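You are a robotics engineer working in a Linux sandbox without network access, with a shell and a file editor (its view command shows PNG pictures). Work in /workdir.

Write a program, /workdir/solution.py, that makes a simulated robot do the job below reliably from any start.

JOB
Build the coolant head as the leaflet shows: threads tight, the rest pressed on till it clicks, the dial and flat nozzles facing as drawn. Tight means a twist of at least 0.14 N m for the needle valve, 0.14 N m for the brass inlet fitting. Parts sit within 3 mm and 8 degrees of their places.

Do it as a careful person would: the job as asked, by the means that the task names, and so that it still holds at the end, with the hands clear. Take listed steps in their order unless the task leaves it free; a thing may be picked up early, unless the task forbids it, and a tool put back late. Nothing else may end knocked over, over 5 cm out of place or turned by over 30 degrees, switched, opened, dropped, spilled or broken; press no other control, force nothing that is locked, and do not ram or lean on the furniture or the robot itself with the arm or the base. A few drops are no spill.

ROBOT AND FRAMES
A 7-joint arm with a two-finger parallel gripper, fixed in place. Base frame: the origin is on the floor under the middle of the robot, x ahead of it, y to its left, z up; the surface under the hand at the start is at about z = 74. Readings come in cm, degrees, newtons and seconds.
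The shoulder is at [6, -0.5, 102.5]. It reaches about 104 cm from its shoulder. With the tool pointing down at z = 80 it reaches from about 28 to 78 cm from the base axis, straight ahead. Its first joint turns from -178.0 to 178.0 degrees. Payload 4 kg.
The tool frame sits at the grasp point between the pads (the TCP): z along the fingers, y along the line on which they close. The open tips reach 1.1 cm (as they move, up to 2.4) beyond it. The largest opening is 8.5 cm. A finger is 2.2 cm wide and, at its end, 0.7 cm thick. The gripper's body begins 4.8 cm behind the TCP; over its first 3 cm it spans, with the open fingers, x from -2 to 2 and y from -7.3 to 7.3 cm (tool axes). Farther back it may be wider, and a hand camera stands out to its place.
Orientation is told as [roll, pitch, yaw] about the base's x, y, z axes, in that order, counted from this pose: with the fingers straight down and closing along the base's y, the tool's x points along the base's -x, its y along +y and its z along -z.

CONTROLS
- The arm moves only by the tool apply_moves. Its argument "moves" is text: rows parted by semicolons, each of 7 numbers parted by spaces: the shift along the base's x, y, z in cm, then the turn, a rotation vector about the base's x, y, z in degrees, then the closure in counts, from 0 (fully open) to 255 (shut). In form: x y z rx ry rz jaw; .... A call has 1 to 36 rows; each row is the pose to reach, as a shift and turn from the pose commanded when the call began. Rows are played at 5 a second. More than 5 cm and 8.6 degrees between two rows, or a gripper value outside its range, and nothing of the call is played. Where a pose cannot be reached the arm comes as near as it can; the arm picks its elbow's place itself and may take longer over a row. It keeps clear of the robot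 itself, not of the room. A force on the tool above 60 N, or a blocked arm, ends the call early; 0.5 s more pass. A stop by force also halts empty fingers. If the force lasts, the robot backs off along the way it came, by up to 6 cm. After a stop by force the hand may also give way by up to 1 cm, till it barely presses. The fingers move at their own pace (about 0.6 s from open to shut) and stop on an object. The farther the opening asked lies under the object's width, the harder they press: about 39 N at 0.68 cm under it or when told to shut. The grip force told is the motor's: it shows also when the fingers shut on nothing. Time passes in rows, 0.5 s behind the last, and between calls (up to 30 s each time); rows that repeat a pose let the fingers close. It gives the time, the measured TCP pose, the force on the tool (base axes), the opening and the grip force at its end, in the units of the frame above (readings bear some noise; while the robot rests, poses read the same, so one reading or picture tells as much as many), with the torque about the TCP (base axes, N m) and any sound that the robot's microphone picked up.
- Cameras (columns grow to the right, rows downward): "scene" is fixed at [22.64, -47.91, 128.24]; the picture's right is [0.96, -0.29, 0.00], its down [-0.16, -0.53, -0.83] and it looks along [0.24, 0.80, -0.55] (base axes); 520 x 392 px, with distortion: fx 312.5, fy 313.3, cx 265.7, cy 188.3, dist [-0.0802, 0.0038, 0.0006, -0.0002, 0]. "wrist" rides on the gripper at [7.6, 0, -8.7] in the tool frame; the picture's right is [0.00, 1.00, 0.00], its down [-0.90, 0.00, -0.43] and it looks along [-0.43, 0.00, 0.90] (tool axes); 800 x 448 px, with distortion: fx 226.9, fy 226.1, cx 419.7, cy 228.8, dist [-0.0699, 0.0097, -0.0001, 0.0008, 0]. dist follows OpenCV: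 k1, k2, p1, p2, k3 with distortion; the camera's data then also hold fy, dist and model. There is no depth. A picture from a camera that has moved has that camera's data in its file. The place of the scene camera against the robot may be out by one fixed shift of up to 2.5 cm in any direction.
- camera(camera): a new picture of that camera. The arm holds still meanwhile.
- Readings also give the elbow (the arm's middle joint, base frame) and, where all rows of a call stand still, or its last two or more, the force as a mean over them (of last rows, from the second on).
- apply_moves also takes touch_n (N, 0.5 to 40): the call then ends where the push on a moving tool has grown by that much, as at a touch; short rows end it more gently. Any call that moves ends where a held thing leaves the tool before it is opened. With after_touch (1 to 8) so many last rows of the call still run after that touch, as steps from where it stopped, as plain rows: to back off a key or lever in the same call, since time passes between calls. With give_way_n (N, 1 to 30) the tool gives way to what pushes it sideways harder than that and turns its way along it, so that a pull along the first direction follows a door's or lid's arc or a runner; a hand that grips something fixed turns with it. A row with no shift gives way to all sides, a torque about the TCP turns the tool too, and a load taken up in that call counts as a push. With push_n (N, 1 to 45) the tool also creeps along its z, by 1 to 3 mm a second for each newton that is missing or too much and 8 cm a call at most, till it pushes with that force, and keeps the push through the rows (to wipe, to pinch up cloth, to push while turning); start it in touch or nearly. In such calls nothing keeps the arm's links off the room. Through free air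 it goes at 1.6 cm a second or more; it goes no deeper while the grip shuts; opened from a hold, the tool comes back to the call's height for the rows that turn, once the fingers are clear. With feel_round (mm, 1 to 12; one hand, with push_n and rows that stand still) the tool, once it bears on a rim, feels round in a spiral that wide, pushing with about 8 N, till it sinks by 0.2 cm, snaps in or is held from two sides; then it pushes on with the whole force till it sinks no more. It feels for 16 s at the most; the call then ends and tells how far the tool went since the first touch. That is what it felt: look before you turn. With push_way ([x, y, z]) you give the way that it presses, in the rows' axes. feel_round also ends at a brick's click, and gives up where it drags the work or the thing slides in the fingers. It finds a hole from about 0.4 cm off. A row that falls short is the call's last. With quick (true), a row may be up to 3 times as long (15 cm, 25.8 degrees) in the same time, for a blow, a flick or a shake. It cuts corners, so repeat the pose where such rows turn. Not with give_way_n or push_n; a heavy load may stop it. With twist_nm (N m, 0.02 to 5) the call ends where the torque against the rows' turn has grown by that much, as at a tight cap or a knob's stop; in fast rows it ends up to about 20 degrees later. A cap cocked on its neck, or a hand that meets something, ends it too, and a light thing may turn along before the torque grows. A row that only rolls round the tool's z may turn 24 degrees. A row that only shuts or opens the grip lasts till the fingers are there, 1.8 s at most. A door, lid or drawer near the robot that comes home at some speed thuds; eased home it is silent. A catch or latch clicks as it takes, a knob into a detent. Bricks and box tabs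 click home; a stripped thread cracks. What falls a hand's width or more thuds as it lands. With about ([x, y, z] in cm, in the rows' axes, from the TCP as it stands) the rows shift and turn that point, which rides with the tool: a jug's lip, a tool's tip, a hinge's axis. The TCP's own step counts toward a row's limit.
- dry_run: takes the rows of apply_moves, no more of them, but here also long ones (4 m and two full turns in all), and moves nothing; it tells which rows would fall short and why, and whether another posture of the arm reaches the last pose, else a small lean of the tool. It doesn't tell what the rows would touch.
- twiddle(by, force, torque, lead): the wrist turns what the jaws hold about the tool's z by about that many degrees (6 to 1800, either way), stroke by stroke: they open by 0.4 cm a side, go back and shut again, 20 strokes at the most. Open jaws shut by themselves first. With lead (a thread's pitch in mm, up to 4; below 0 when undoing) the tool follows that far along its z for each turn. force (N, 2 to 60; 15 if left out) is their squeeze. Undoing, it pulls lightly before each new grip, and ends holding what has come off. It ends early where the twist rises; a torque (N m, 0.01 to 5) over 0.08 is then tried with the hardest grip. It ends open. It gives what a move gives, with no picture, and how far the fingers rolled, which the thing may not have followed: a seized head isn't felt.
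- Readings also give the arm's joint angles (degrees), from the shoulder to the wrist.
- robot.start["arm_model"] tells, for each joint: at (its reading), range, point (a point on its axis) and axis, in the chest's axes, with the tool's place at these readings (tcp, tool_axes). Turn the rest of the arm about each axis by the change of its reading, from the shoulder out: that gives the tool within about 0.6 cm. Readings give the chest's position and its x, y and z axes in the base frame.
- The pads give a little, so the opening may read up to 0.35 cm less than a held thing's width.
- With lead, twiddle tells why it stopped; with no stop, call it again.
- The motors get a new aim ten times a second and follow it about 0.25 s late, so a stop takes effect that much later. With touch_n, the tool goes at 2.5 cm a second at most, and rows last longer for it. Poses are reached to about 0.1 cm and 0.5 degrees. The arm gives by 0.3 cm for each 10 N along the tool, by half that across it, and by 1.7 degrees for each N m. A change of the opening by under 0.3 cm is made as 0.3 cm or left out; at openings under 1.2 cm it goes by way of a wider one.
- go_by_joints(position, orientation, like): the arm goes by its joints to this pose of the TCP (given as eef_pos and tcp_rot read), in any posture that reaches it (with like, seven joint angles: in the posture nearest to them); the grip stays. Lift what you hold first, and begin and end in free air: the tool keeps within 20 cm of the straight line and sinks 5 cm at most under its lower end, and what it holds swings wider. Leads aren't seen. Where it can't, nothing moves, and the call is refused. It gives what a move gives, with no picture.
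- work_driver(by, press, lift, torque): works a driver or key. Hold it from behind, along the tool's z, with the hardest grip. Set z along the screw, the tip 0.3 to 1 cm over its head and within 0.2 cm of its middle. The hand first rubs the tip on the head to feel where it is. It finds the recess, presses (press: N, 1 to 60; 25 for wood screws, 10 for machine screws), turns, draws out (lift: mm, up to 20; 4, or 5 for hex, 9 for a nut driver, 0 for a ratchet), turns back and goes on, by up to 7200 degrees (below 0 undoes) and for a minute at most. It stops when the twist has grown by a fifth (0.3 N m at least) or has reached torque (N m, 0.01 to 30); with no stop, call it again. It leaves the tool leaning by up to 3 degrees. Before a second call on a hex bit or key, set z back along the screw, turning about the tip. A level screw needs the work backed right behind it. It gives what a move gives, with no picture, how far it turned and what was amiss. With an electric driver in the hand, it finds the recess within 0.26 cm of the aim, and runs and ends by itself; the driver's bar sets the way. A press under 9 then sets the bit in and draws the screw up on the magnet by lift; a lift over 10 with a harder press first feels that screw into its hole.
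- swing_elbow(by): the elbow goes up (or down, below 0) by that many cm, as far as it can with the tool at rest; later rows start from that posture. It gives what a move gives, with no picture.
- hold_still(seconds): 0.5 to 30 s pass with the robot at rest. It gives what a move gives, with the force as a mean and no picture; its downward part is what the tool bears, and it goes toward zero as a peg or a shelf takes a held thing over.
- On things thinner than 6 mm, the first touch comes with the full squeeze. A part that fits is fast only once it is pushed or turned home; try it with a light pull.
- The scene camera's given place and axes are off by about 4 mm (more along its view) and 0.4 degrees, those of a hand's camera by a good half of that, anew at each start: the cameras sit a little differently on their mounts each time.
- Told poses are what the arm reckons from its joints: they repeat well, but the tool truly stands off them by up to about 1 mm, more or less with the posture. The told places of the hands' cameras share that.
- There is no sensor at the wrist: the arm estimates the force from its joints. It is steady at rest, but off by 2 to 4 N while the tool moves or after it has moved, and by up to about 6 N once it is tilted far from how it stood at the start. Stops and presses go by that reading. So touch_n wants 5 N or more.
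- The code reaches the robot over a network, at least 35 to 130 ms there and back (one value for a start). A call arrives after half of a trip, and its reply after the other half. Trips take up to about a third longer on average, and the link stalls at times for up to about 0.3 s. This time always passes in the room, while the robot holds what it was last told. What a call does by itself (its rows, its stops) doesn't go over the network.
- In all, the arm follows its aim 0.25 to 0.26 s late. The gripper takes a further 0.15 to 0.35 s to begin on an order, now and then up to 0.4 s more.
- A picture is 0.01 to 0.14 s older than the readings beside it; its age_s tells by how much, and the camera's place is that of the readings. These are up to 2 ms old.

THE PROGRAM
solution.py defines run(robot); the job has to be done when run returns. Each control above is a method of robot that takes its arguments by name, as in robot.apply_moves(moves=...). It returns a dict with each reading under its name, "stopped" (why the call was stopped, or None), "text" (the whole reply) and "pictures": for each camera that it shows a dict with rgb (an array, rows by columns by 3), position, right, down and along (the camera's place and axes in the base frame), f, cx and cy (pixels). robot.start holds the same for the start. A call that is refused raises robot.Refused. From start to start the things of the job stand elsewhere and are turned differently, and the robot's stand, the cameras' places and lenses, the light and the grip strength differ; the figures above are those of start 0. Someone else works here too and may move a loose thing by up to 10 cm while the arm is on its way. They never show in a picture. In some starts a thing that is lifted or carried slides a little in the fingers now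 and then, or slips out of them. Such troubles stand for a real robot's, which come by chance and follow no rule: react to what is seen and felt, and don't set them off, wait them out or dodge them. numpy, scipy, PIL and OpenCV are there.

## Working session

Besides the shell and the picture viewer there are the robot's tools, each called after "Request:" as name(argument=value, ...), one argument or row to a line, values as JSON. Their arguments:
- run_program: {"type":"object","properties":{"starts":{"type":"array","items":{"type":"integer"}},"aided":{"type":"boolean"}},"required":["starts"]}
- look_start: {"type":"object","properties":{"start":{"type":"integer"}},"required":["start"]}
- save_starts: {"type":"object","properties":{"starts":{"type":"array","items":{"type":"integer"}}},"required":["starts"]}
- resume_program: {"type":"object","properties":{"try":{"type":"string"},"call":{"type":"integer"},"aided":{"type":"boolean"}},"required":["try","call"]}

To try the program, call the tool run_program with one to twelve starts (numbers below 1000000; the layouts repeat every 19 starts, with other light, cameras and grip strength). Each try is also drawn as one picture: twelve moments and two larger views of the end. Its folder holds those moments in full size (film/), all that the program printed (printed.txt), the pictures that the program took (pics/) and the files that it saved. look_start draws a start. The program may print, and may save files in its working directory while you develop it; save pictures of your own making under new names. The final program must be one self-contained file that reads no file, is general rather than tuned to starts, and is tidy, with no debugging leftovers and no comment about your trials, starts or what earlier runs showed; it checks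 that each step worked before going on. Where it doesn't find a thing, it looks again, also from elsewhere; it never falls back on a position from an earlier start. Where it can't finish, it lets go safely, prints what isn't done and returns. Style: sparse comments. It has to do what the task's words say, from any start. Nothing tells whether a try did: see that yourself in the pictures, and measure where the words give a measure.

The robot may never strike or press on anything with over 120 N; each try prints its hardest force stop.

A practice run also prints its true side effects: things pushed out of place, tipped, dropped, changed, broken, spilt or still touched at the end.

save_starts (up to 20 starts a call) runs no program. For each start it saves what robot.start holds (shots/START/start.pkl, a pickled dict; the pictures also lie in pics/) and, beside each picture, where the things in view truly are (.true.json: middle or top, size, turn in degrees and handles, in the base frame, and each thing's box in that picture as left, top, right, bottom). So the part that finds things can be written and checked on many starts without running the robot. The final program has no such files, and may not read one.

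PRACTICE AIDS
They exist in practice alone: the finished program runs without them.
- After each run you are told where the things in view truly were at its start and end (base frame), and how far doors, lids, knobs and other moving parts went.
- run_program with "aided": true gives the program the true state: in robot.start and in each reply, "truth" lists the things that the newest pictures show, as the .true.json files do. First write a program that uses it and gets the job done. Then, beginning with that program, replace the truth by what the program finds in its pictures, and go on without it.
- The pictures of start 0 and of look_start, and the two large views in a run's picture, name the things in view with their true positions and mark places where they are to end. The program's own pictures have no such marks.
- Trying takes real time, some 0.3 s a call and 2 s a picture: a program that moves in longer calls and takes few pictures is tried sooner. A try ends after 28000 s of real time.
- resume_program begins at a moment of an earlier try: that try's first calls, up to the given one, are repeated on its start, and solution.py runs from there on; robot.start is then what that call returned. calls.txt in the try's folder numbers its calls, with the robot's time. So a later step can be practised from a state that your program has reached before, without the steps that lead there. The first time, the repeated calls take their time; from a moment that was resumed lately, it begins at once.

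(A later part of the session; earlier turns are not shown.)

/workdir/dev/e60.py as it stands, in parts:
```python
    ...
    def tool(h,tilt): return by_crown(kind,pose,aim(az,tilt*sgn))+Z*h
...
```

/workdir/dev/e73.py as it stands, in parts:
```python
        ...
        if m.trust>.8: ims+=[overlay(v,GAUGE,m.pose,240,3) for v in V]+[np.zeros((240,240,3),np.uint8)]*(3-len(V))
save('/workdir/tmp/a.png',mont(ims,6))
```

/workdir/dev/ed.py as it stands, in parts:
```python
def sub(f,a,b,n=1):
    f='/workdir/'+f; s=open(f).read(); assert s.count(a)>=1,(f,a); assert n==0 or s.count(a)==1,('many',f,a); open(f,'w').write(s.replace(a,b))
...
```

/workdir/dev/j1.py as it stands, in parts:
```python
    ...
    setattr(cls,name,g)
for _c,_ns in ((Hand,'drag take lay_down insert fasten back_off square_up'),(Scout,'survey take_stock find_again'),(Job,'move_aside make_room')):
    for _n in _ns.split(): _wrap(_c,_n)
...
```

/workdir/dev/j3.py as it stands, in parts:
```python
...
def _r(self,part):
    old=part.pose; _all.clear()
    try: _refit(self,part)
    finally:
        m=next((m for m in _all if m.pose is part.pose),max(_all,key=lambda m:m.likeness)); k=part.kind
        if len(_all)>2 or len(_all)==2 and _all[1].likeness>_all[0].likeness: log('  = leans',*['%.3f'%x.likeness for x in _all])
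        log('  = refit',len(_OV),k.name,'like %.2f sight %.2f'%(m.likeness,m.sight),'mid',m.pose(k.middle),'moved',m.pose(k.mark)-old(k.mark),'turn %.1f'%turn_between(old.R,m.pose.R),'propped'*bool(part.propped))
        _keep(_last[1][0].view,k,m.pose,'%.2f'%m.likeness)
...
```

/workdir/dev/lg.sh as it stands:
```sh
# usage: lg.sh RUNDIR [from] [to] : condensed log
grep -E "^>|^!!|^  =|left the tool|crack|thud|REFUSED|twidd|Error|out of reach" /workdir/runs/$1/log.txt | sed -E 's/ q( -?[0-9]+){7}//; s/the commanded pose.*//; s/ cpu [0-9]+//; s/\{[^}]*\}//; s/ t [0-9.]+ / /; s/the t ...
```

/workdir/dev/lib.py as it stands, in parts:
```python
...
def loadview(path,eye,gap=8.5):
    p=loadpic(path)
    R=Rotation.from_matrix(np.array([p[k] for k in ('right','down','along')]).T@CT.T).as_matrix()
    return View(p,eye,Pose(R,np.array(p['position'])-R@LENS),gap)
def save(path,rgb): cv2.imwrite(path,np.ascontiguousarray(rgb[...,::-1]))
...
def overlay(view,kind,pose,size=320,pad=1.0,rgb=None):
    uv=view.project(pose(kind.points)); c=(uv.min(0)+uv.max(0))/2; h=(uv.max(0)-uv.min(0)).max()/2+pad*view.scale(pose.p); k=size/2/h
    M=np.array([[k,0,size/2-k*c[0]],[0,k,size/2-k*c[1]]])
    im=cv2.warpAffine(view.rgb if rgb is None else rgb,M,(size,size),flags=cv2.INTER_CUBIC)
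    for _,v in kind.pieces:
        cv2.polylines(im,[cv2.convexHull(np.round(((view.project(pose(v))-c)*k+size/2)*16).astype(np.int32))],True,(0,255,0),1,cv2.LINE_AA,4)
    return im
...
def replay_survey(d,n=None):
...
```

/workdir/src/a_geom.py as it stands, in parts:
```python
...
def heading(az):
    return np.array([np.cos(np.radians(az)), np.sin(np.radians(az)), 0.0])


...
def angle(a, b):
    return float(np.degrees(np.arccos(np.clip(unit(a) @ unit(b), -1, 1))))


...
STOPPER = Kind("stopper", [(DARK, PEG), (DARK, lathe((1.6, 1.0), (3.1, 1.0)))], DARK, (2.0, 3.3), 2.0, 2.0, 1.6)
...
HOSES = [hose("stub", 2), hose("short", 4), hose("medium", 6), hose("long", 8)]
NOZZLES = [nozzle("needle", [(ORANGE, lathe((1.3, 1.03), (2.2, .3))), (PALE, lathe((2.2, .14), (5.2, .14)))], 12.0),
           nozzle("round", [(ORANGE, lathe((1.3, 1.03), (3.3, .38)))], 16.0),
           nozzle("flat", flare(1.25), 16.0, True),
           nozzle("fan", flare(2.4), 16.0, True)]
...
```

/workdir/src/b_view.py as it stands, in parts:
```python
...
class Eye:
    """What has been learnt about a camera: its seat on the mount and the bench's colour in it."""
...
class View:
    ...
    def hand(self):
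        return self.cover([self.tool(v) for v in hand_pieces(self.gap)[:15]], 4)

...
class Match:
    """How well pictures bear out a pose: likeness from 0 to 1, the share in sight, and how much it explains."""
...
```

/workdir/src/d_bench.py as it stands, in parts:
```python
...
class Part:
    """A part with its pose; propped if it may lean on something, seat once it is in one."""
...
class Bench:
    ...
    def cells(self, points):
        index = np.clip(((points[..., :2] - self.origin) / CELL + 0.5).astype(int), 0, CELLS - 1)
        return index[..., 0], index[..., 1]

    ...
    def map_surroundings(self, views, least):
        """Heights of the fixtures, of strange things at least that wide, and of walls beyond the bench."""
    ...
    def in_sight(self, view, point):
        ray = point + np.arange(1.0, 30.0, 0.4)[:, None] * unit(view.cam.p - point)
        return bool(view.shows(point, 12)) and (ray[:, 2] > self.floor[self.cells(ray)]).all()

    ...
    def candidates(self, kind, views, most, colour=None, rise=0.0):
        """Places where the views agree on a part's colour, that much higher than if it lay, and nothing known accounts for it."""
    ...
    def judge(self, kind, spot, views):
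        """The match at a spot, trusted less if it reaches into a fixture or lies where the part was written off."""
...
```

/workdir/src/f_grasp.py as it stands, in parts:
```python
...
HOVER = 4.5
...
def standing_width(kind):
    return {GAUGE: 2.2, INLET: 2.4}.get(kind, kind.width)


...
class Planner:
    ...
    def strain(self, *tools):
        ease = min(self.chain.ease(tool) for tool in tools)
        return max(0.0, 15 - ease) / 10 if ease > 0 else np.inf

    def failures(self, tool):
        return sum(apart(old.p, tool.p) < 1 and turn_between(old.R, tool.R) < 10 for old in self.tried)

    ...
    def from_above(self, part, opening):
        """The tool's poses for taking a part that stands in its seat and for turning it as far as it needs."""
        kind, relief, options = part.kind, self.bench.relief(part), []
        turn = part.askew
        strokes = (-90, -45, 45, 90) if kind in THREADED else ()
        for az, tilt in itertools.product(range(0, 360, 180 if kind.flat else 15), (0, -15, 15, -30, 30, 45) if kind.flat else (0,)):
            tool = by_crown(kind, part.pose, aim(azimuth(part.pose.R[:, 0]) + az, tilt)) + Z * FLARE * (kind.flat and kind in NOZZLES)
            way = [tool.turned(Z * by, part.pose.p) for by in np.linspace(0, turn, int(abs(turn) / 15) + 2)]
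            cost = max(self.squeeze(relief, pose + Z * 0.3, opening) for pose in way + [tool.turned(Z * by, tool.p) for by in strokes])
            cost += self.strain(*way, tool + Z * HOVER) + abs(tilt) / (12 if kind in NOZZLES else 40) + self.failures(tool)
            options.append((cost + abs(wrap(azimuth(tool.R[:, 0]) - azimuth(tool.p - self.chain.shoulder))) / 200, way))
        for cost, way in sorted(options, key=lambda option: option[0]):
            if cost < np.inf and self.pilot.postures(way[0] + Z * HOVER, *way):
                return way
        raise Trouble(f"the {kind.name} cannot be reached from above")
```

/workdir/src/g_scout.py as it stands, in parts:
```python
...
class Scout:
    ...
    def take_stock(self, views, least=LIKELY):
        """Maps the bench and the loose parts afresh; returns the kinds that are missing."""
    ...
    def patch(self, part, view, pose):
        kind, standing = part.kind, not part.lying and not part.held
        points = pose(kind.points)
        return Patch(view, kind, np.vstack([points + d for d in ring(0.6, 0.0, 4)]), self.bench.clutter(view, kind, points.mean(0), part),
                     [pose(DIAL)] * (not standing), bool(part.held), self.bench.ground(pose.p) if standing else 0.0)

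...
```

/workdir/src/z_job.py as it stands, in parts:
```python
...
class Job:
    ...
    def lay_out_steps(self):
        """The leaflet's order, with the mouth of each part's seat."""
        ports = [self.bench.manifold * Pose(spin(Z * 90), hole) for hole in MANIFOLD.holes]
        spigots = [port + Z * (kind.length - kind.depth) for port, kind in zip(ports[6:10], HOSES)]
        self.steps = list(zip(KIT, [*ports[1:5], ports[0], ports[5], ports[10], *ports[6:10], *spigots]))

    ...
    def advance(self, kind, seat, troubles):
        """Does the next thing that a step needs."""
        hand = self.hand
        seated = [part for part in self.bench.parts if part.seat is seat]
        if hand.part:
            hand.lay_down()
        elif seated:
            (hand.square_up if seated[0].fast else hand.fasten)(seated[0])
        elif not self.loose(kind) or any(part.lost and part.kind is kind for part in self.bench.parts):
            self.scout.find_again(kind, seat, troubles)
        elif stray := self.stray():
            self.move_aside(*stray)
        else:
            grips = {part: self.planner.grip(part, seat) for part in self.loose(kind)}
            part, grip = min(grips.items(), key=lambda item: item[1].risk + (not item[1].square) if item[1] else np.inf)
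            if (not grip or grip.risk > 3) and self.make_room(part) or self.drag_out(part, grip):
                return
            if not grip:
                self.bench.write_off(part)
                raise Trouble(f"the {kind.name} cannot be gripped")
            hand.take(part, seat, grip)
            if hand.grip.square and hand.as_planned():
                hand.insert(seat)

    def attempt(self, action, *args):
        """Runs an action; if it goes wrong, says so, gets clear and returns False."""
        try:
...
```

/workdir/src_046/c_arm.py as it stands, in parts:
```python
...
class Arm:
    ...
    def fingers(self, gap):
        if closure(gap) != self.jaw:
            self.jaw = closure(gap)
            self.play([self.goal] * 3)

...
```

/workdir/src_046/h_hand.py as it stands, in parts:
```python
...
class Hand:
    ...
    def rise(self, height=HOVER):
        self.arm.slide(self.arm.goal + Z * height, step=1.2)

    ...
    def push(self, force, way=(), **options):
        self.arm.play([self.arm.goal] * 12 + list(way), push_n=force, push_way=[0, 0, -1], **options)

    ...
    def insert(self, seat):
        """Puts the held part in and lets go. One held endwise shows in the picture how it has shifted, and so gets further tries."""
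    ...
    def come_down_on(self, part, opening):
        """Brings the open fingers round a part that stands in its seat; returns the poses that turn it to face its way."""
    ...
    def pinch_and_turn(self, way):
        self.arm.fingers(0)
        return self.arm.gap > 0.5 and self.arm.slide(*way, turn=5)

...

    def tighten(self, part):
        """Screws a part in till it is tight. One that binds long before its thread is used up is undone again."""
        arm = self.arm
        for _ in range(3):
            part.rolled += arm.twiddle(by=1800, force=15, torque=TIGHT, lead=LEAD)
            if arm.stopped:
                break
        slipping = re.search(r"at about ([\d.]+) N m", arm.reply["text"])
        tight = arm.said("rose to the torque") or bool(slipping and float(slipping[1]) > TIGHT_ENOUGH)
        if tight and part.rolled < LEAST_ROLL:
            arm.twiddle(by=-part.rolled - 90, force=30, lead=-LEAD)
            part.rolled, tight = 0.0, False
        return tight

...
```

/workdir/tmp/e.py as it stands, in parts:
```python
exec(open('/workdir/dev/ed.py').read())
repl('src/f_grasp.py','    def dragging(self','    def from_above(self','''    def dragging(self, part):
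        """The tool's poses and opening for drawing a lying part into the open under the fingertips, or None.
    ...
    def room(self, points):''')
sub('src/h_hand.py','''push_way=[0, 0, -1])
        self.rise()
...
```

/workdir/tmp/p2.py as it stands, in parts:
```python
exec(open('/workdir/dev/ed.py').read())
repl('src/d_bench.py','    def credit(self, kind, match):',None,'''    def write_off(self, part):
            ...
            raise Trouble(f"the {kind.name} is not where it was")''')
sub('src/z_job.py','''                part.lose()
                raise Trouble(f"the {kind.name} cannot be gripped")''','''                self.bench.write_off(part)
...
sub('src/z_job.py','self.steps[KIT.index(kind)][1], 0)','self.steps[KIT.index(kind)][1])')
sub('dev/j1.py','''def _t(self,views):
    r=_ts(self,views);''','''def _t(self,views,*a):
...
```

```bash
cd /workdir && python - <<'E'
exec(open('/workdir/dev/ed.py').read())
sub('src/h_hand.py','''    def tighten(self, part):''','''    def true_up(self, part):
        """Pinches a nozzle across its first grip and presses it straight down, to take out the tilt which that grip leaves."""
        opening = standing_width(part.kind) + 1.6
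        if self.pinch_and_turn(self.come_down_on(part, opening)):
            self.push(20)
        self.arm.fingers(opening)
        self.rise()

    def tighten(self, part):''')
sub('src/f_grasp.py','''            cost += self.strain(*way, tool + Z * HOVER) + abs(tilt) / (12 if kind in NOZZLES else 40) + self.failures(tool)
''','''            cost += self.strain(*way, tool + Z * HOVER) + self.failures(tool)
            cost += abs(tilt) / 12 + 2 * abs(heading(az)[1]) if kind in NOZZLES else abs(tilt) / 40
''')
sub('src/z_job.py','''                hand.insert(seat)
''','''                hand.insert(seat)
                if kind is NOZZLES[0] and part.fast:
                    hand.true_up(part)
''')
sub('dev/j1.py',"fasten back_off square_up","fasten back_off square_up true_up")
E
sh dev/mk.sh j1
```

```text
09:21:18
```

Request:
run_program(
  starts=[139,142,145,146,149],
)

```text
start 139: the program ran to its end; ended at 1872 s after 796 calls; force stops 0; side effects: none; picture: runs/058_start139/film.png
truly, at the start (base frame, cm): needle valve middle [64.3, 43.5, 75.1], turned 151.0 degrees; needle valve middle [62.8, 78.2, 75.1], turned 111.0 degrees; needle valve middle [67.7, 67.9, 75.1], turned 70.0 degrees; needle valve middle [57.0, 50.0, 75.1], turned 63.0 degrees; brass inlet fitting middle [47.8, 55.1, 75.2], turned 106.0 degrees; black stopper middle [32.6, 58.7, 75.0], turned -168.0 degrees; pressure gauge middle [33.5, 29.3, 75.1], turned 104.0 degrees; stub coolant hose middle [64.1, 30.5, 75.0], turned -154.0 degrees; short coolant hose middle [60.6, 13.7, 79.6], turned -89.0 degrees; medium coolant hose middle [60.9, -0.7, 81.1], turned -89.0 degrees; long coolant hose middle [60.7, 8.9, 82.5], turned -89.0 degrees; needle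 nozzle middle [59.3, 40.8, 74.7], turned 89.0 degrees; round nozzle middle [49.5, -14.9, 74.9], turned -78.0 degrees; flat nozzle middle [43.0, 31.4, 74.8], turned 146.0 degrees; fan nozzle middle [61.1, -14.7, 74.8], turned -136.0 degrees
truly, at the end (base frame, cm): needle valve middle [49.2, 43.1, 78.3], turned -142.0 degrees; needle valve middle [49.2, 37.7, 78.3], turned -106.0 degrees; needle valve middle [49.2, 32.3, 78.3], turned -130.0 degrees; needle valve middle [49.2, 26.9, 78.3], turned -131.0 degrees; brass inlet fitting middle [51.5, 48.5, 78.8], turned -135.0 degrees; black stopper middle [49.2, 21.5, 77.4], turned -123.0 degrees; pressure gauge middle [53.8, 21.5, 79.4], turned -90.0 degrees; stub coolant hose middle [53.8, 43.1, 79.2], turned -59.0 degrees; short coolant hose middle [53.8, 37.7, 80.7], turned 32.0 degrees; medium coolant hose middle [53.8, 32.3, 82.1], turned 121.0 degrees; long coolant hose middle [53.8, 26.9, 83.6], turned -60.0 degrees; needle nozzle middle [53.8, 43.1, 84.3], turned 165.0 degrees; round nozzle middle [53.8, 37.7, 86.3], turned 28.0 degrees; flat nozzle middle [53.8, 32.3, 89.4], turned 90.0 degrees; fan nozzle middle [53.8, 26.9, 92.3], turned 90.0 degrees; hose block middle [60.7, 8.9, 75.2], turned -89.0 degrees
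trying again: the needle valve did not go into its seat
trying again: on the way, the held thing left the tool; the commanded pose is now the measured one
the coolant head is built

start 142: the program ran to its end; ended at 1942 s after 820 calls; force stops 0; side effects: none; picture: runs/058_start142/film.png
truly, at the start (base frame, cm): needle valve middle [48.4, 23.0, 75.1], turned 155.0 degrees; needle valve middle [68.9, 18.9, 75.1], turned -107.0 degrees; needle valve middle [53.6, 30.0, 75.1], turned 44.0 degrees; needle valve middle [65.7, 34.1, 75.1], turned -122.0 degrees; brass inlet fitting middle [67.3, 14.1, 75.2], turned 97.0 degrees; black stopper middle [70.7, -10.3, 75.0], turned -112.0 degrees; pressure gauge middle [53.5, -49.3, 75.1], turned -61.0 degrees; stub coolant hose middle [72.7, -57.9, 75.0], turned 154.0 degrees; short coolant hose middle [71.7, -26.2, 79.6], turned -90.0 degrees; medium coolant hose middle [71.8, -40.6, 81.1], turned -90.0 degrees; long coolant hose middle [71.8, -31.0, 82.5], turned -90.0 degrees; needle nozzle middle [63.7, -12.0, 74.7], turned 33.0 degrees; round nozzle middle [46.3, -55.2, 74.9], turned -93.0 degrees; flat nozzle middle [55.9, -34.4, 74.8], turned 35.0 degrees; fan nozzle middle [46.7, -37.7, 74.8], turned 147.0 degrees; valve block middle [59.5, 20.0, 75.2], turned -90.0 degrees
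truly, at the end (base frame, cm): needle valve middle [54.2, -1.9, 78.3], turned -122.0 degrees; needle valve middle [54.2, -18.1, 78.3], turned 119.0 degrees; needle valve middle [54.2, -12.7, 78.3], turned -107.0 degrees; needle valve middle [54.2, -7.3, 78.3], turned -146.0 degrees; brass inlet fitting middle [56.5, 3.5, 78.8], turned 161.0 degrees; black stopper middle [54.2, -23.5, 77.4], turned -121.0 degrees; pressure gauge middle [58.8, -23.5, 79.4], turned -90.0 degrees; stub coolant hose middle [58.8, -1.9, 79.2], turned -164.0 degrees; short coolant hose middle [58.8, -7.3, 80.7], turned -25.0 degrees; medium coolant hose middle [58.8, -12.7, 82.1], turned -90.0 degrees; long coolant hose middle [58.8, -18.1, 83.6], turned -24.0 degrees; needle nozzle middle [58.8, -1.9, 84.3], turned 149.0 degrees; round nozzle middle [58.8, -7.3, 86.3], turned 119.0 degrees; flat nozzle middle [58.8, -12.7, 89.4], turned 91.0 degrees; fan nozzle middle [58.8, -18.1, 92.3], turned 90.0 degrees; hose block middle [71.7, -31.0, 75.2], turned -89.0 degrees
trying again: the stopper is not where it was
trying again: there is no clear way for the hand
the coolant head is built

start 145: the program ran to its end; ended at 1621 s after 679 calls; force stops 0; side effects: none; picture: runs/058_start145/film.png
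truly, at the start (base frame, cm): needle valve middle [43.8, 52.9, 75.1], turned 24.0 degrees; needle valve middle [42.8, 31.6, 75.1], turned 128.0 degrees; needle valve middle [51.7, 66.1, 75.1], turned 42.0 degrees; needle valve middle [61.1, 41.9, 75.1], turned 159.0 degrees; brass inlet fitting middle [48.5, 45.1, 75.2], turned -27.0 degrees; black stopper middle [41.1, 65.8, 75.0], turned 121.0 degrees; pressure gauge middle [53.5, -11.1, 75.1], turned -159.0 degrees; stub coolant hose middle [41.1, 22.2, 75.0], turned 78.0 degrees; short coolant hose middle [61.6, 6.2, 79.6], turned -90.0 degrees; medium coolant hose middle [61.6, -8.2, 81.1], turned -90.0 degrees; long coolant hose middle [61.6, 1.4, 82.5], turned -90.0 degrees; needle nozzle middle [39.7, -7.0, 74.7], turned -32.0 degrees; round nozzle middle [78.4, -2.0, 74.9], turned -48.0 degrees; flat nozzle middle [52.2, -1.5, 74.8], turned 112.0 degrees; fan nozzle middle [37.7, -18.6, 74.8], turned 5.0 degrees; hose block middle [61.6, 1.4, 75.2], turned -90.0 degrees
truly, at the end (base frame, cm): needle valve middle [49.2, 33.1, 78.3], turned -122.0 degrees; needle valve middle [49.2, 27.7, 78.3], turned -93.0 degrees; needle valve middle [49.2, 16.9, 78.3], turned -107.0 degrees; needle valve middle [49.2, 22.3, 78.3], turned -131.0 degrees; brass inlet fitting middle [51.5, 38.5, 78.8], turned -135.0 degrees; black stopper middle [49.2, 11.5, 77.4], turned -93.0 degrees; pressure gauge middle [53.8, 11.5, 79.4], turned -89.0 degrees; stub coolant hose middle [53.8, 33.1, 79.2], turned -43.0 degrees; short coolant hose middle [53.8, 27.7, 80.7], turned 14.0 degrees; medium coolant hose middle [53.8, 22.3, 82.1], turned 119.0 degrees; long coolant hose middle [53.8, 16.9, 83.6], turned 103.0 degrees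; needle nozzle middle [53.8, 33.1, 84.3], turned 175.0 degrees; round nozzle middle [53.8, 27.7, 86.3], turned -170.0 degrees; flat nozzle middle [53.8, 22.3, 89.4], turned 90.0 degrees; fan nozzle middle [53.8, 16.9, 92.3], turned 91.0 degrees; hose block middle [61.6, 1.4, 75.2], turned -90.0 degrees
the coolant head is built

start 146: the program ran to its end; ended at 1675 s after 717 calls; force stops 0; side effects: none; picture: runs/058_start146/film.png
truly, at the start (base frame, cm): needle valve middle [42.7, 35.2, 75.1], turned 118.0 degrees; needle valve middle [63.9, 58.6, 75.1], turned 122.0 degrees; needle valve middle [45.9, 47.9, 75.1], turned 93.0 degrees; needle valve middle [46.9, 56.9, 75.1], turned 135.0 degrees; brass inlet fitting middle [55.5, 54.2, 75.2], turned -147.0 degrees; black stopper middle [56.9, 21.9, 75.0], turned -178.0 degrees; pressure gauge middle [63.6, 15.7, 75.1], turned 2.0 degrees; stub coolant hose middle [66.0, -34.6, 75.0], turned 50.0 degrees; short coolant hose middle [62.9, -2.6, 79.6], turned -96.0 degrees; medium coolant hose middle [61.3, -17.0, 81.1], turned -96.0 degrees; long coolant hose middle [62.3, -7.4, 82.5], turned -96.0 degrees; needle nozzle middle [38.5, -11.1, 74.7], turned 128.0 degrees; round nozzle middle [79.2, -15.9, 74.9], turned -17.0 degrees; flat nozzle middle [51.5, -4.6, 74.8], turned 71.0 degrees; fan nozzle middle [72.8, -6.6, 74.8], turned -7.0 degrees; hose block middle [62.3, -7.4, 75.2], turned -96.0 degrees
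truly, at the end (base frame, cm): needle valve middle [49.2, 12.3, 78.3], turned -113.0 degrees; needle valve middle [49.2, 6.9, 78.3], turned -152.0 degrees; needle valve middle [49.2, 23.1, 78.3], turned -121.0 degrees; needle valve middle [49.2, 17.7, 78.3], turned -122.0 degrees; brass inlet fitting middle [51.5, 28.5, 78.8], turned -134.0 degrees; black stopper middle [49.2, 1.5, 77.4], turned -153.0 degrees; pressure gauge middle [53.8, 1.5, 79.4], turned -91.0 degrees; stub coolant hose middle [53.8, 23.1, 79.2], turned -39.0 degrees; short coolant hose middle [53.8, 17.7, 80.7], turned -6.0 degrees; medium coolant hose middle [53.8, 12.3, 82.1], turned -83.0 degrees; long coolant hose middle [53.8, 6.9, 83.6], turned 173.0 degrees; needle nozzle middle [53.8, 23.1, 84.3], turned 154.0 degrees; round nozzle middle [53.8, 17.7, 86.3], turned 176.0 degrees; flat nozzle middle [53.8, 12.3, 89.4], turned 90.0 degrees; fan nozzle middle [53.8, 6.9, 92.3], turned 90.0 degrees; hose block middle [62.3, -7.4, 75.2], turned -96.0 degrees
the coolant head is built

start 149: the program ran to its end; ended at 1770 s after 761 calls; force stops 0; side effects: none; picture: runs/058_start149/film.png
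truly, at the start (base frame, cm): needle valve middle [79.5, -20.9, 75.1], turned -12.0 degrees; needle valve middle [67.1, -24.2, 75.1], turned -137.0 degrees; needle valve middle [62.4, -37.3, 75.1], turned 115.0 degrees; needle valve middle [52.7, -18.5, 75.1], turned -179.0 degrees; brass inlet fitting middle [69.0, 1.9, 75.2], turned 4.0 degrees; black stopper middle [46.1, -18.9, 75.0], turned 55.0 degrees; pressure gauge middle [30.2, -35.3, 75.1], turned 17.0 degrees; stub coolant hose middle [21.8, -66.3, 75.0], turned -61.0 degrees; short coolant hose middle [43.7, -51.0, 79.6], turned -135.0 degrees; medium coolant hose middle [33.5, -61.2, 81.1], turned -135.0 degrees; long coolant hose middle [40.3, -54.4, 82.5], turned -135.0 degrees; needle nozzle middle [31.6, -51.1, 74.7], turned 162.0 degrees; round nozzle middle [57.6, -43.8, 74.9], turned -125.0 degrees; flat nozzle middle [39.9, -27.2, 74.8], turned -116.0 degrees; fan nozzle middle [23.1, -27.0, 74.8], turned 71.0 degrees; valve block middle [73.0, -5.6, 75.2], turned -133.0 degrees
truly, at the end (base frame, cm): needle valve middle [54.7, -22.0, 78.3], turned 139.0 degrees; needle valve middle [47.0, -29.6, 78.3], turned -174.0 degrees; needle valve middle [50.8, -25.8, 78.3], turned -171.0 degrees; needle valve middle [43.2, -33.4, 78.3], turned -152.0 degrees; brass inlet fitting middle [60.1, -19.8, 78.8], turned 171.0 degrees; black stopper middle [39.4, -37.3, 77.4], turned -177.0 degrees; pressure gauge middle [42.6, -40.5, 79.4], turned -135.0 degrees; stub coolant hose middle [57.9, -25.2, 79.2], turned 101.0 degrees; short coolant hose middle [54.1, -29.1, 80.7], turned -16.0 degrees; medium coolant hose middle [50.3, -32.9, 82.1], turned 16.0 degrees; long coolant hose middle [46.5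, -36.7, 83.6], turned 0.0 degrees; needle nozzle middle [57.9, -25.2, 84.3], turned 136.0 degrees; round nozzle middle [54.1, -29.0, 86.3], turned 132.0 degrees; flat nozzle middle [50.3, -32.9, 89.4], turned 45.0 degrees; fan nozzle middle [46.5, -36.7, 92.3], turned 45.0 degrees; hose block middle [40.3, -54.4, 75.2], turned -135.0 degrees
the coolant head is built
```

```bash
cd /workdir && for s in 139 142 145 146 149; do sh dev/lg.sh 058_start$s | grep -A2 "true_up" | cut -c1-130; done; sh dev/lg.sh 058_start142 | grep -B8 -A8 "no clear way" | cut -c1-170
```

```text
> true_up needle nozzle
 = refit 38 needle nozzle like 0.85 sight 0.67 moved [-0.03 -0.02 0. ] turn 0.6 
 = push 20 lat -0.01 rad 0.01 dz -0.04 CLICK Fz 3.0 
> true_up needle nozzle
 = refit 36 needle nozzle like 0.78 sight 0.68 moved [0. 0.11 0. ] turn 0.6 
 = push 20 lat -0.01 rad 0.00 dz -0.01 CLICK Fz -0.2 
> true_up needle nozzle
 = refit 33 needle nozzle like 0.80 sight 0.70 moved [0.03 0.03 0. ] turn 1.0 
 = push 20 lat 0.01 rad -0.00 dz 0.00 CLICK Fz 1.6 
> true_up needle nozzle
 = refit 34 needle nozzle like 0.79 sight 0.70 moved [0.07 0.1 0. ] turn 0.8 
 = push 20 lat -0.00 rad -0.01 dz -0.02 CLICK Fz 1.1 
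> true_up needle nozzle
 = refit 35 needle nozzle like 0.79 sight 0.69 moved [0.05 0.02 0. ] turn 0.5 
 = push 20 lat 0.00 rad 0.00 dz -0.05 CLICK Fz -1.4 
> find_again needle nozzle 
> drag needle nozzle 
> find_again needle nozzle 
> drag needle nozzle 
> find_again needle nozzle 
> take needle nozzle G(r1.8 c0.1 t20 w2.1 o3.7 sq0)
 = refit 33 needle nozzle like 0.94 sight 0.86 moved [-0.19 0.04 0. ] turn 0.1 propped
> lay_down
!! lay_down there is no clear way for the hand
> lay_down
 = route low_route ok dq [-35 -29 -2 88 -31 -71 -61] z 93 98 96 89 85 81 ends 93 81 0.0s
> take needle nozzle G(r0.0 c1.5 t64 w2.1 o4.5 sq1)
 = refit 34 needle nozzle like 0.98 sight 0.83 moved [-0. -0.04 0. ] turn 10.8 
 = route low_route ok dq [ 66 -39 -5 18 -42 89 97] z 81 82 84 86 88 93 ends 93 0.0s
 = inhand 35 needle nozzle like 0.85 -> 0.85 (0.89) lat -0.02 ax -0.02 turn 0.0
 = push 20 lat 0.01 rad 0.01 dz -0.52 Fz 3.2 sunk 0.58
 = push 20 feel lat 0.01 rad -0.00 dz -0.22 Fz 3.8 sunk 0.79
```

```bash
cd /workdir && cat src/[a-z]_*.py > solution.py && cp solution.py final_059.py && python -c "import solution" && grep -n "#" solution.py | cut -c1-140
```

```text
14:# ---------------------------------------------------------------- geometry (cm, degrees)
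116:# ---------------------------------------------------------------- the kit and the gripper
255:# ---------------------------------------------------------------- pictures
502:# ---------------------------------------------------------------- the arm
668:# ---------------------------------------------------------------- what is on the bench
1004:            if kind is GAUGE:  # standing, it hides its stem under its dial
1023:# ---------------------------------------------------------------- getting about
1133:# ---------------------------------------------------------------- choosing grips
1376:# ---------------------------------------------------------------- looking about
1549:# ---------------------------------------------------------------- handling parts
1554:PIVOTING = (STOPPER, HOSES[0])  # these tip over between the pads when they are dragged on a rim
1844:# ---------------------------------------------------------------- the job
```

Request:
run_program(
  starts=[147,148,150,151,152],
)

```text
start 147: the program ran to its end; ended at 1759 s after 699 calls; force stops 0; side effects: none; picture: runs/059_start147/film.png
truly, at the start (base frame, cm): needle valve middle [43.2, 41.8, 75.1], turned 119.0 degrees; needle valve middle [69.9, 14.7, 75.1], turned -54.0 degrees; needle valve middle [44.4, 35.0, 75.1], turned 146.0 degrees; needle valve middle [67.5, 40.1, 75.1], turned 70.0 degrees; brass inlet fitting middle [52.5, 46.3, 75.2], turned -95.0 degrees; black stopper middle [66.2, -1.9, 75.0], turned 93.0 degrees; pressure gauge middle [62.3, 17.7, 75.1], turned 165.0 degrees; stub coolant hose middle [38.8, 4.9, 75.0], turned -81.0 degrees; short coolant hose middle [62.1, -14.6, 79.6], turned -86.0 degrees; medium coolant hose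 middle [63.0, -29.0, 81.1], turned -86.0 degrees; long coolant hose middle [62.4, -19.4, 82.5], turned -86.0 degrees; needle nozzle middle [53.8, -22.8, 74.7], turned -137.0 degrees; round nozzle middle [81.1, -11.1, 74.9], turned 22.0 degrees; flat nozzle middle [53.9, -28.4, 74.8], turned -81.0 degrees; fan nozzle middle [63.4, -37.4, 74.8], turned 58.0 degrees; valve block middle [56.0, 34.5, 75.2], turned -90.0 degrees
truly, at the end (base frame, cm): needle valve middle [49.2, 13.1, 78.3], turned -108.0 degrees; needle valve middle [49.2, -3.1, 78.3], turned -94.0 degrees; needle valve middle [49.2, 2.3, 78.3], turned -117.0 degrees; needle valve middle [49.2, 7.7, 78.3], turned -107.0 degrees; brass inlet fitting middle [51.5, 18.5, 78.8], turned -120.0 degrees; black stopper middle [49.2, -8.5, 77.4], turned -133.0 degrees; pressure gauge middle [53.8, -8.5, 79.4], turned -90.0 degrees; stub coolant hose middle [53.8, 13.1, 79.2], turned -57.0 degrees; short coolant hose middle [53.8, 7.7, 80.7], turned 4.0 degrees; medium coolant hose middle [53.8, 2.3, 82.1], turned 105.0 degrees; long coolant hose middle [53.8, -3.1, 83.6], turned -88.0 degrees; needle nozzle middle [53.8, 13.1, 84.3], turned 120.0 degrees; round nozzle middle [53.8, 7.7, 86.3], turned 75.0 degrees; flat nozzle middle [53.9, 2.3, 89.5], turned 90.0 degrees; fan nozzle middle [53.8, -3.1, 92.3], turned 90.0 degrees; hose block middle [62.4, -19.4, 75.2], turned -86.0 degrees
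the coolant head is built

start 148: the program ran to its end; ended at 1383 s after 508 calls; force stops 0; side effects: none; picture: runs/059_start148/film.png
truly, at the start (base frame, cm): needle valve middle [54.1, 57.9, 75.1], turned 64.0 degrees; needle valve middle [69.2, 32.8, 75.1], turned 85.0 degrees; needle valve middle [49.7, 34.0, 75.3], turned -96.0 degrees; needle valve middle [63.5, 46.5, 75.1], turned 124.0 degrees; brass inlet fitting middle [41.4, 35.7, 75.2], turned -138.0 degrees; black stopper middle [33.7, 36.7, 75.0], turned 60.0 degrees; pressure gauge middle [64.4, 28.1, 75.1], turned -4.0 degrees; stub coolant hose middle [57.3, -1.4, 75.0], turned -102.0 degrees; short coolant hose middle [62.0, -5.2, 79.6], turned -90.0 degrees; medium coolant hose middle [62.0, -19.6, 81.1], turned -90.0 degrees; long coolant hose middle [62.0, -10.0, 82.5], turned -90.0 degrees; needle nozzle middle [60.3, 19.2, 74.7], turned -42.0 degrees; round nozzle middle [71.6, -19.8, 74.9], turned -46.0 degrees; flat nozzle middle [43.7, -22.2, 74.8], turned 142.0 degrees; fan nozzle middle [44.3, -11.0, 74.8], turned -32.0 degrees; hose block middle [62.0, -10.0, 75.2], turned -90.0 degrees
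truly, at the end (base frame, cm): needle valve middle [49.2, 23.1, 78.3], turned 178.0 degrees; needle valve middle [49.2, 17.7, 78.3], turned -114.0 degrees; needle valve middle [49.2, 6.9, 78.3], turned 131.0 degrees; needle valve middle [49.2, 12.3, 78.3], turned -130.0 degrees; brass inlet fitting middle [51.5, 28.5, 78.8], turned 156.0 degrees; black stopper middle [49.2, 1.5, 77.5], turned -74.0 degrees; pressure gauge middle [65.7, 21.1, 75.1], turned -3.0 degrees; stub coolant hose middle [36.4, 22.9, 75.0], turned 11.0 degrees; short coolant hose middle [62.0, -5.2, 79.6], turned -90.0 degrees; medium coolant hose middle [62.0, -19.6, 81.1], turned -90.0 degrees; long coolant hose middle [62.0, -10.0, 82.5], turned -90.0 degrees; needle nozzle middle [60.3, 19.2, 74.7], turned -42.0 degrees; round nozzle middle [71.6, -19.8, 74.9], turned -46.0 degrees; flat nozzle middle [43.7, -22.2, 74.8], turned 142.0 degrees; fan nozzle middle [44.3, -11.0, 74.8], turned -32.0 degrees; hose block middle [62.0, -10.0, 75.2], turned -90.0 degrees
trying again: the stopper slipped out
trying again: the stopper is nowhere to be seen
trying again: the stopper is not where it was
trying again: there is no clear way for the hand
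trying again: there is no clear way for the hand
trying again: there is no clear way for the hand
trying again: there is no clear way for the hand
trying again: there is no clear way for the hand
trying again: there is no clear way for the hand
trying again: there is no clear way for the hand
trying again: there is no clear way for the hand
giving up: the stopper could not be fitted
not done: stopper, pressure gauge, stub hose, short hose, medium hose, long hose, needle nozzle, round nozzle, flat nozzle, fan nozzle

start 150: the program ran to its end; ended at 1688 s after 698 calls; force stops 0; side effects: none; picture: runs/059_start150/film.png
truly, at the start (base frame, cm): needle valve middle [66.9, 36.0, 75.1], turned -169.0 degrees; needle valve middle [61.8, 66.3, 75.1], turned 108.0 degrees; needle valve middle [67.3, 27.7, 75.1], turned 86.0 degrees; needle valve middle [65.2, 44.6, 75.1], turned 141.0 degrees; brass inlet fitting middle [44.4, 60.4, 75.2], turned -54.0 degrees; black stopper middle [60.9, 32.8, 75.0], turned 11.0 degrees; pressure gauge middle [77.6, 6.3, 75.1], turned -8.0 degrees; stub coolant hose middle [66.5, 18.2, 75.0], turned -17.0 degrees; short coolant hose middle [61.5, 11.2, 79.6], turned -83.0 degrees; medium coolant hose middle [63.2, -3.1, 81.1], turned -83.0 degrees; long coolant hose middle [62.0, 6.4, 82.5], turned -83.0 degrees; needle nozzle middle [42.9, 9.5, 74.7], turned -171.0 degrees; round nozzle middle [44.6, 2.6, 74.9], turned 139.0 degrees; flat nozzle middle [45.0, -6.2, 74.8], turned 33.0 degrees; fan nozzle middle [51.0, -17.4, 74.8], turned 147.0 degrees
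truly, at the end (base frame, cm): needle valve middle [49.2, 22.3, 78.3], turned -91.0 degrees; needle valve middle [49.2, 33.1, 78.3], turned -109.0 degrees; needle valve middle [49.2, 16.9, 78.3], turned -130.0 degrees; needle valve middle [49.2, 27.7, 78.3], turned -132.0 degrees; brass inlet fitting middle [51.5, 38.5, 78.8], turned -133.0 degrees; black stopper middle [49.2, 11.5, 77.4], turned -76.0 degrees; pressure gauge middle [53.8, 11.5, 79.4], turned -90.0 degrees; stub coolant hose middle [53.8, 33.1, 79.2], turned -45.0 degrees; short coolant hose middle [53.8, 27.7, 80.7], turned 21.0 degrees; medium coolant hose middle [53.8, 22.3, 82.1], turned -54.0 degrees; long coolant hose middle [53.8, 16.9, 83.6], turned -69.0 degrees; needle nozzle middle [53.8, 33.1, 84.3], turned -150.0 degrees; round nozzle middle [53.8, 27.7, 86.3], turned -177.0 degrees; flat nozzle middle [53.8, 22.3, 89.4], turned 90.0 degrees; fan nozzle middle [53.8, 16.9, 92.3], turned 90.0 degrees; hose block middle [62.0, 6.4, 75.2], turned -83.0 degrees
the coolant head is built

start 151: the program ran to its end; ended at 1670 s after 679 calls; force stops 0; side effects: none; picture: runs/059_start151/film.png
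truly, at the start (base frame, cm): needle valve middle [44.8, 49.5, 75.1], turned 22.0 degrees; needle valve middle [61.9, 40.9, 75.1], turned -142.0 degrees; needle valve middle [60.1, 20.6, 75.1], turned -51.0 degrees; needle valve middle [46.0, 67.2, 75.1], turned 162.0 degrees; brass inlet fitting middle [65.5, 31.6, 75.2], turned 25.0 degrees; black stopper middle [60.3, 36.6, 75.0], turned -151.0 degrees; pressure gauge middle [67.5, 27.1, 75.1], turned 0.0 degrees; stub coolant hose middle [48.2, -19.2, 75.0], turned 153.0 degrees; short coolant hose middle [60.6, 0.6, 79.6], turned -88.0 degrees; medium coolant hose middle [61.1, -13.8, 81.1], turned -88.0 degrees; long coolant hose middle [60.7, -4.2, 82.5], turned -88.0 degrees; needle nozzle middle [50.4, -4.2, 74.7], turned -59.0 degrees; round nozzle middle [70.5, -14.4, 74.9], turned -119.0 degrees; flat nozzle middle [66.9, 14.0, 74.8], turned -46.0 degrees; fan nozzle middle [45.4, 7.6, 74.8], turned 10.0 degrees; hose block middle [60.7, -4.2, 75.2], turned -88.0 degrees
truly, at the end (base frame, cm): needle valve middle [49.2, 33.1, 78.3], turned -121.0 degrees; needle valve middle [49.2, 16.9, 78.3], turned -130.0 degrees; needle valve middle [49.2, 27.7, 78.3], turned -93.0 degrees; needle valve middle [49.2, 22.3, 78.3], turned -117.0 degrees; brass inlet fitting middle [51.5, 38.5, 78.8], turned -135.0 degrees; black stopper middle [49.2, 11.5, 77.4], turned -19.0 degrees; pressure gauge middle [53.8, 11.5, 79.4], turned -90.0 degrees; stub coolant hose middle [53.8, 33.1, 79.2], turned -57.0 degrees; short coolant hose middle [53.8, 27.7, 80.7], turned 17.0 degrees; medium coolant hose middle [53.8, 22.3, 82.1], turned -49.0 degrees; long coolant hose middle [53.8, 16.9, 83.6], turned -73.0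 degrees; needle nozzle middle [53.8, 33.1, 84.3], turned -165.0 degrees; round nozzle middle [53.8, 27.7, 86.3], turned 175.0 degrees; flat nozzle middle [53.8, 22.3, 89.4], turned 90.0 degrees; fan nozzle middle [53.7, 16.9, 92.4], turned 90.0 degrees; hose block middle [60.7, -4.2, 75.2], turned -88.0 degrees
the coolant head is built

start 152: the program ran to its end; ended at 1614 s after 675 calls; force stops 0; side effects: none; picture: runs/059_start152/film.png
truly, at the start (base frame, cm): needle valve middle [46.4, 34.4, 75.1], turned -153.0 degrees; needle valve middle [49.1, 22.6, 75.1], turned -143.0 degrees; needle valve middle [67.4, 28.3, 75.1], turned -86.0 degrees; needle valve middle [67.1, 20.2, 75.1], turned 118.0 degrees; brass inlet fitting middle [69.7, 36.9, 75.2], turned -151.0 degrees; black stopper middle [65.8, 13.6, 75.0], turned 24.0 degrees; pressure gauge middle [43.0, 16.0, 75.1], turned 87.0 degrees; stub coolant hose middle [53.4, -13.3, 75.0], turned -111.0 degrees; short coolant hose middle [68.3, -1.6, 79.6], turned -90.0 degrees; medium coolant hose middle [68.4, -16.0, 81.1], turned -90.0 degrees; long coolant hose middle [68.4, -6.4, 82.5], turned -90.0 degrees; needle nozzle middle [62.0, -25.1, 74.7], turned 77.0 degrees; round nozzle middle [45.1, 1.6, 74.9], turned -97.0 degrees; flat nozzle middle [42.3, -8.6, 74.8], turned -61.0 degrees; fan nozzle middle [68.9, -23.3, 74.8], turned -7.0 degrees; hose block middle [68.4, -6.4, 75.2], turned -90.0 degrees
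truly, at the end (base frame, cm): needle valve middle [54.2, 28.1, 78.3], turned -168.0 degrees; needle valve middle [54.2, 11.9, 78.3], turned -107.0 degrees; needle valve middle [54.2, 22.7, 78.3], turned -145.0 degrees; needle valve middle [54.2, 17.3, 78.3], turned -139.0 degrees; brass inlet fitting middle [56.5, 33.5, 78.8], turned -135.0 degrees; black stopper middle [54.2, 6.5, 77.4], turned -124.0 degrees; pressure gauge middle [58.8, 6.5, 79.4], turned -90.0 degrees; stub coolant hose middle [58.8, 28.1, 79.2], turned -164.0 degrees; short coolant hose middle [58.8, 22.7, 80.7], turned 16.0 degrees; medium coolant hose middle [58.8, 17.3, 82.1], turned 106.0 degrees; long coolant hose middle [58.8, 11.9, 83.6], turned 104.0 degrees; needle nozzle middle [58.8, 28.1, 84.3], turned 168.0 degrees; round nozzle middle [58.8, 22.7, 86.3], turned 177.0 degrees; flat nozzle middle [58.9, 17.3, 89.4], turned 90.0 degrees; fan nozzle middle [58.9, 11.9, 92.3], turned 90.0 degrees; hose block middle [68.4, -6.4, 75.2], turned -90.0 degrees
trying again: the stopper cannot be put in as it is held
the coolant head is built
```

```bash
cd /workdir && cat > dev/e70.py <<'E'
exec(open('/workdir/dev/lib.py').read())
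d='/workdir/runs/059_start148/pics/'
N=sorted(int(f.split('/')[-1].split('_')[0]) for f in glob.glob(d+'*_wrist.png'))
for n in N:
    if n>380:
        v=loadview(d+'%03d_wrist'%n,Eye()); print(n,v.tool.p.round(0),end='; ')
E
python dev/e70.py
```

```text
388 [48. -9. 96.]; 391 [43.  1. 96.]; 395 [48. 12. 96.]; 401 [53.  4. 96.]; 405 [45. 13. 96.]; 409 [47. 24. 96.]; 413 [ 45. -14. 102.]; 415 [ 47.   5. 102.]; 417 [ 41.  22. 102.]; 419 [ 28.  35. 102.]; 422 [ 41.  56. 101.]; 424 [ 62.  35. 101.]; 426 [ 71.   7. 101.]; 428 [ 68. -22. 101.]; 432 [48. -9. 96.]; 435 [42.  1. 96.]; 439 [47. 12. 96.]; 446 [53.  4. 96.]; 450 [45. 13. 96.]; 454 [47. 24. 96.]; 459 [ 35. -29. 102.]; 462 [ 45. -14. 102.]; 464 [ 47.   5. 102.]; 466 [ 41.  22. 102.]; 468 [ 62.  35. 101.]; 470 [ 71.   7. 101.]; 472 [ 68. -22. 101.]; 474 [ 52. -47. 101.]; 496 [16. 12. 81.]; 501 [23.  0. 96.]; 513 [ 9. 16. 96.]; 521 [53.  4. 96.]; 525 [45. 13. 96.]; 529 [47. 24. 96.]; 533 [ 47.   2. 102.]; 535 [ 42.  19. 102.]; 538 [ 30.  33. 102.]; 542 [ 13.  40. 102.]; 545 [ 17.  65. 101.]; 547 [ 44.  53. 101.]; 549 [ 64.  31. 101.]; 552 [ 72.   3. 101.]; 555 [ 46.  -8. 102.]; 
```

View /workdir/runs/059_start148/film.png

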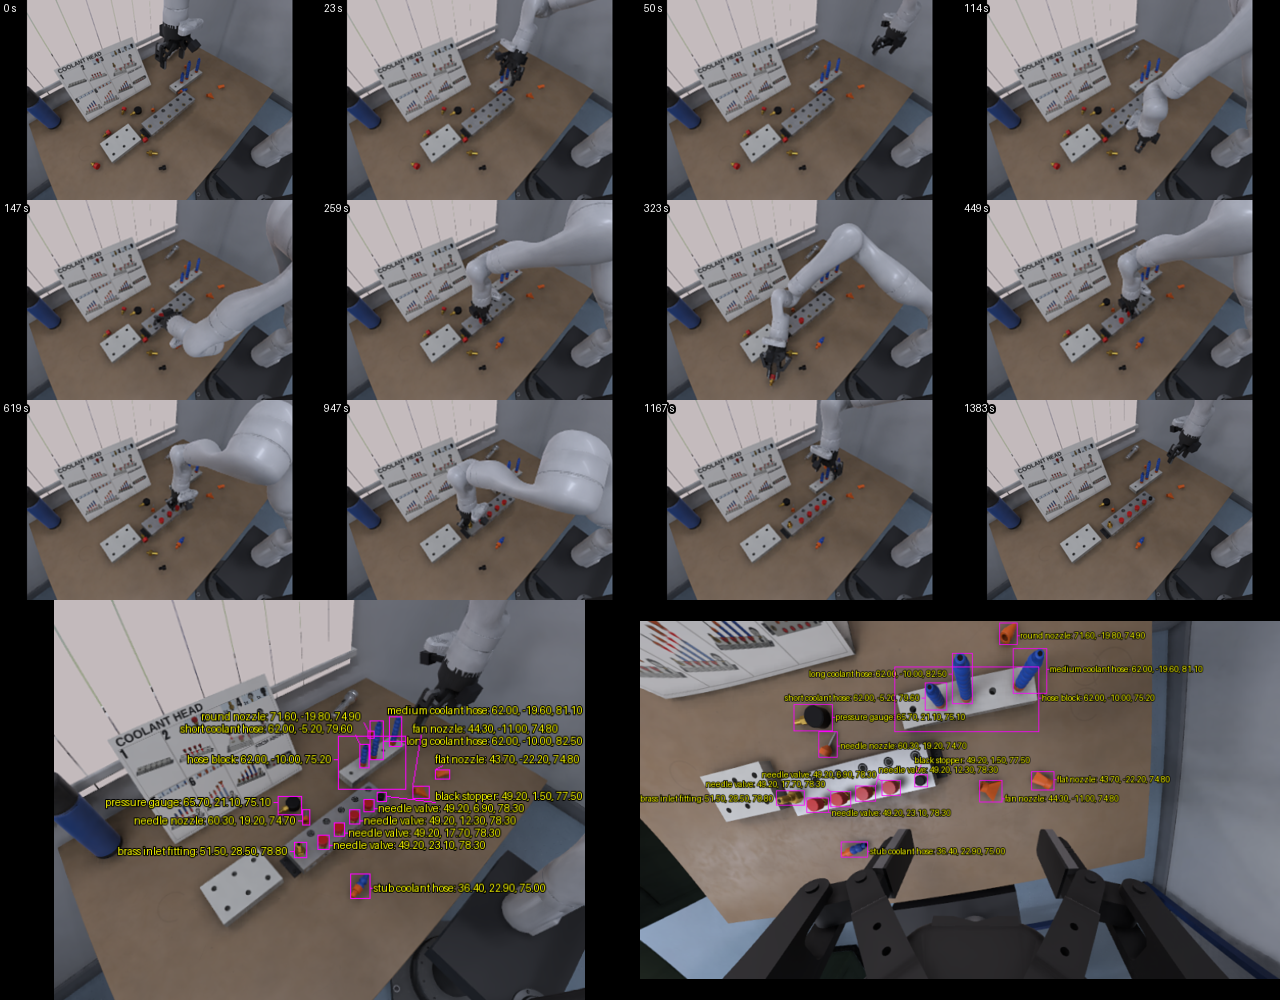

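```bash
cd /workdir && cat > dev/e74.py <<'E'
exec(open('/workdir/dev/lib.py').read())
job,views,F=replay_survey('059_start148',14)
b=job.bench; job.scout.take_stock(views); job.lay_out_steps()
b.parts=[p for p in b.parts if p.kind in HOSES[1:]]
for k,s in job.steps[:5]:
    p=Part(k,s-Z*k.depth); p.seat=s; b.parts.append(p)
d='/workdir/runs/059_start148/pics/'
N=sorted(int(f.split('/')[-1].split('_')[0]) for f in glob.glob(d+'*_wrist.png'))
seat=job.steps[5][1]; part=Part(STOPPER,seat-Z*1.3); ims=[]
V={n:loadview(d+'%03d_wrist'%n,job.arm.eye) for n in N if n>380}
for tag,vs in (('in',list(V.values())[:14]),('empty',views)):
  for v in vs:
    if b.in_sight(v,seat.p+Z):
        m=Match([job.scout.patch(part,v,part.pose)],part.pose); print(tag,'ang %.0f'%angle(v.cam.p-seat.p,Z),'like %.2f sight %.2f'%(m.likeness,m.sight),end=' | ')
print()
print([Match([job.scout.patch(part,V[n],part.pose) for n in ns],part.pose).likeness for ns in ((388,391,395),(432,435,439))])
ims=[overlay(V[n],STOPPER,part.pose,300,2.5) for n in (388,391,395)]+[cv2.resize(V[496].rgb,(536,300))]
save('/workdir/tmp/a.png',np.hstack(ims))
for a,c,l in ((432,474,.62),(501,552,.5)):
    vs=[V[n] for n in V if a<=n<=c]; job.scout.take_stock(vs,l); b.parts=[p for p in b.parts if p.kind is not STOPPER]; b.map_surroundings(vs,6.5)
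    print([(c[:2].round(),round(float(b.judge(STOPPER,c,vs).trust),2),b.inland[b.cells(c)].round(1)) for c in b.candidates(STOPPER,vs,4)])
E
python dev/e74.py | sed 's/np.float..//g; s/array//g'
```

```text
in ang 7 like 0.04 sight 0.05 | in ang 11 like 0.21 sight 0.06 | in ang 6 like 0.17 sight 0.04 | in ang 22 like 0.56 sight 0.10 | in ang 27 like 0.46 sight 0.27 | in ang 8 like 0.00 sight 0.02 | in ang 34 like 0.01 sight 0.00 | in ang 51 like 0.78 sight 0.44 | empty ang 24 like 0.00 sight 0.18 | empty ang 22 like 0.00 sight 0.12 | empty ang 9 like 0.00 sight 0.05 | empty ang 41 like 0.00 sight 0.16 | empty ang 38 like 0.00 sight 0.40 | empty ang 12 like 0.00 sight 0.07 | empty ang 22 like 0.00 sight 0.03 | empty ang 44 like 0.00 sight 0.24 | 
[(0.15505064655469497), (0.02624822895046614)]
[(([19., -9.]), 0.51, (1.2)), (([19.,  4.]), 0.54, (1.2)), (([19.,  8.]), 0.56, (1.2)), (([19., 19.]), 0.53, (1.2))]
[(([19., -3.]), 0.58, (1.2)), (([19., -9.]), 0.6, (1.2)), (([45., 76.]), 0.69, (1.8)), (([97.,  2.]), 0.75, (1.8))]
```

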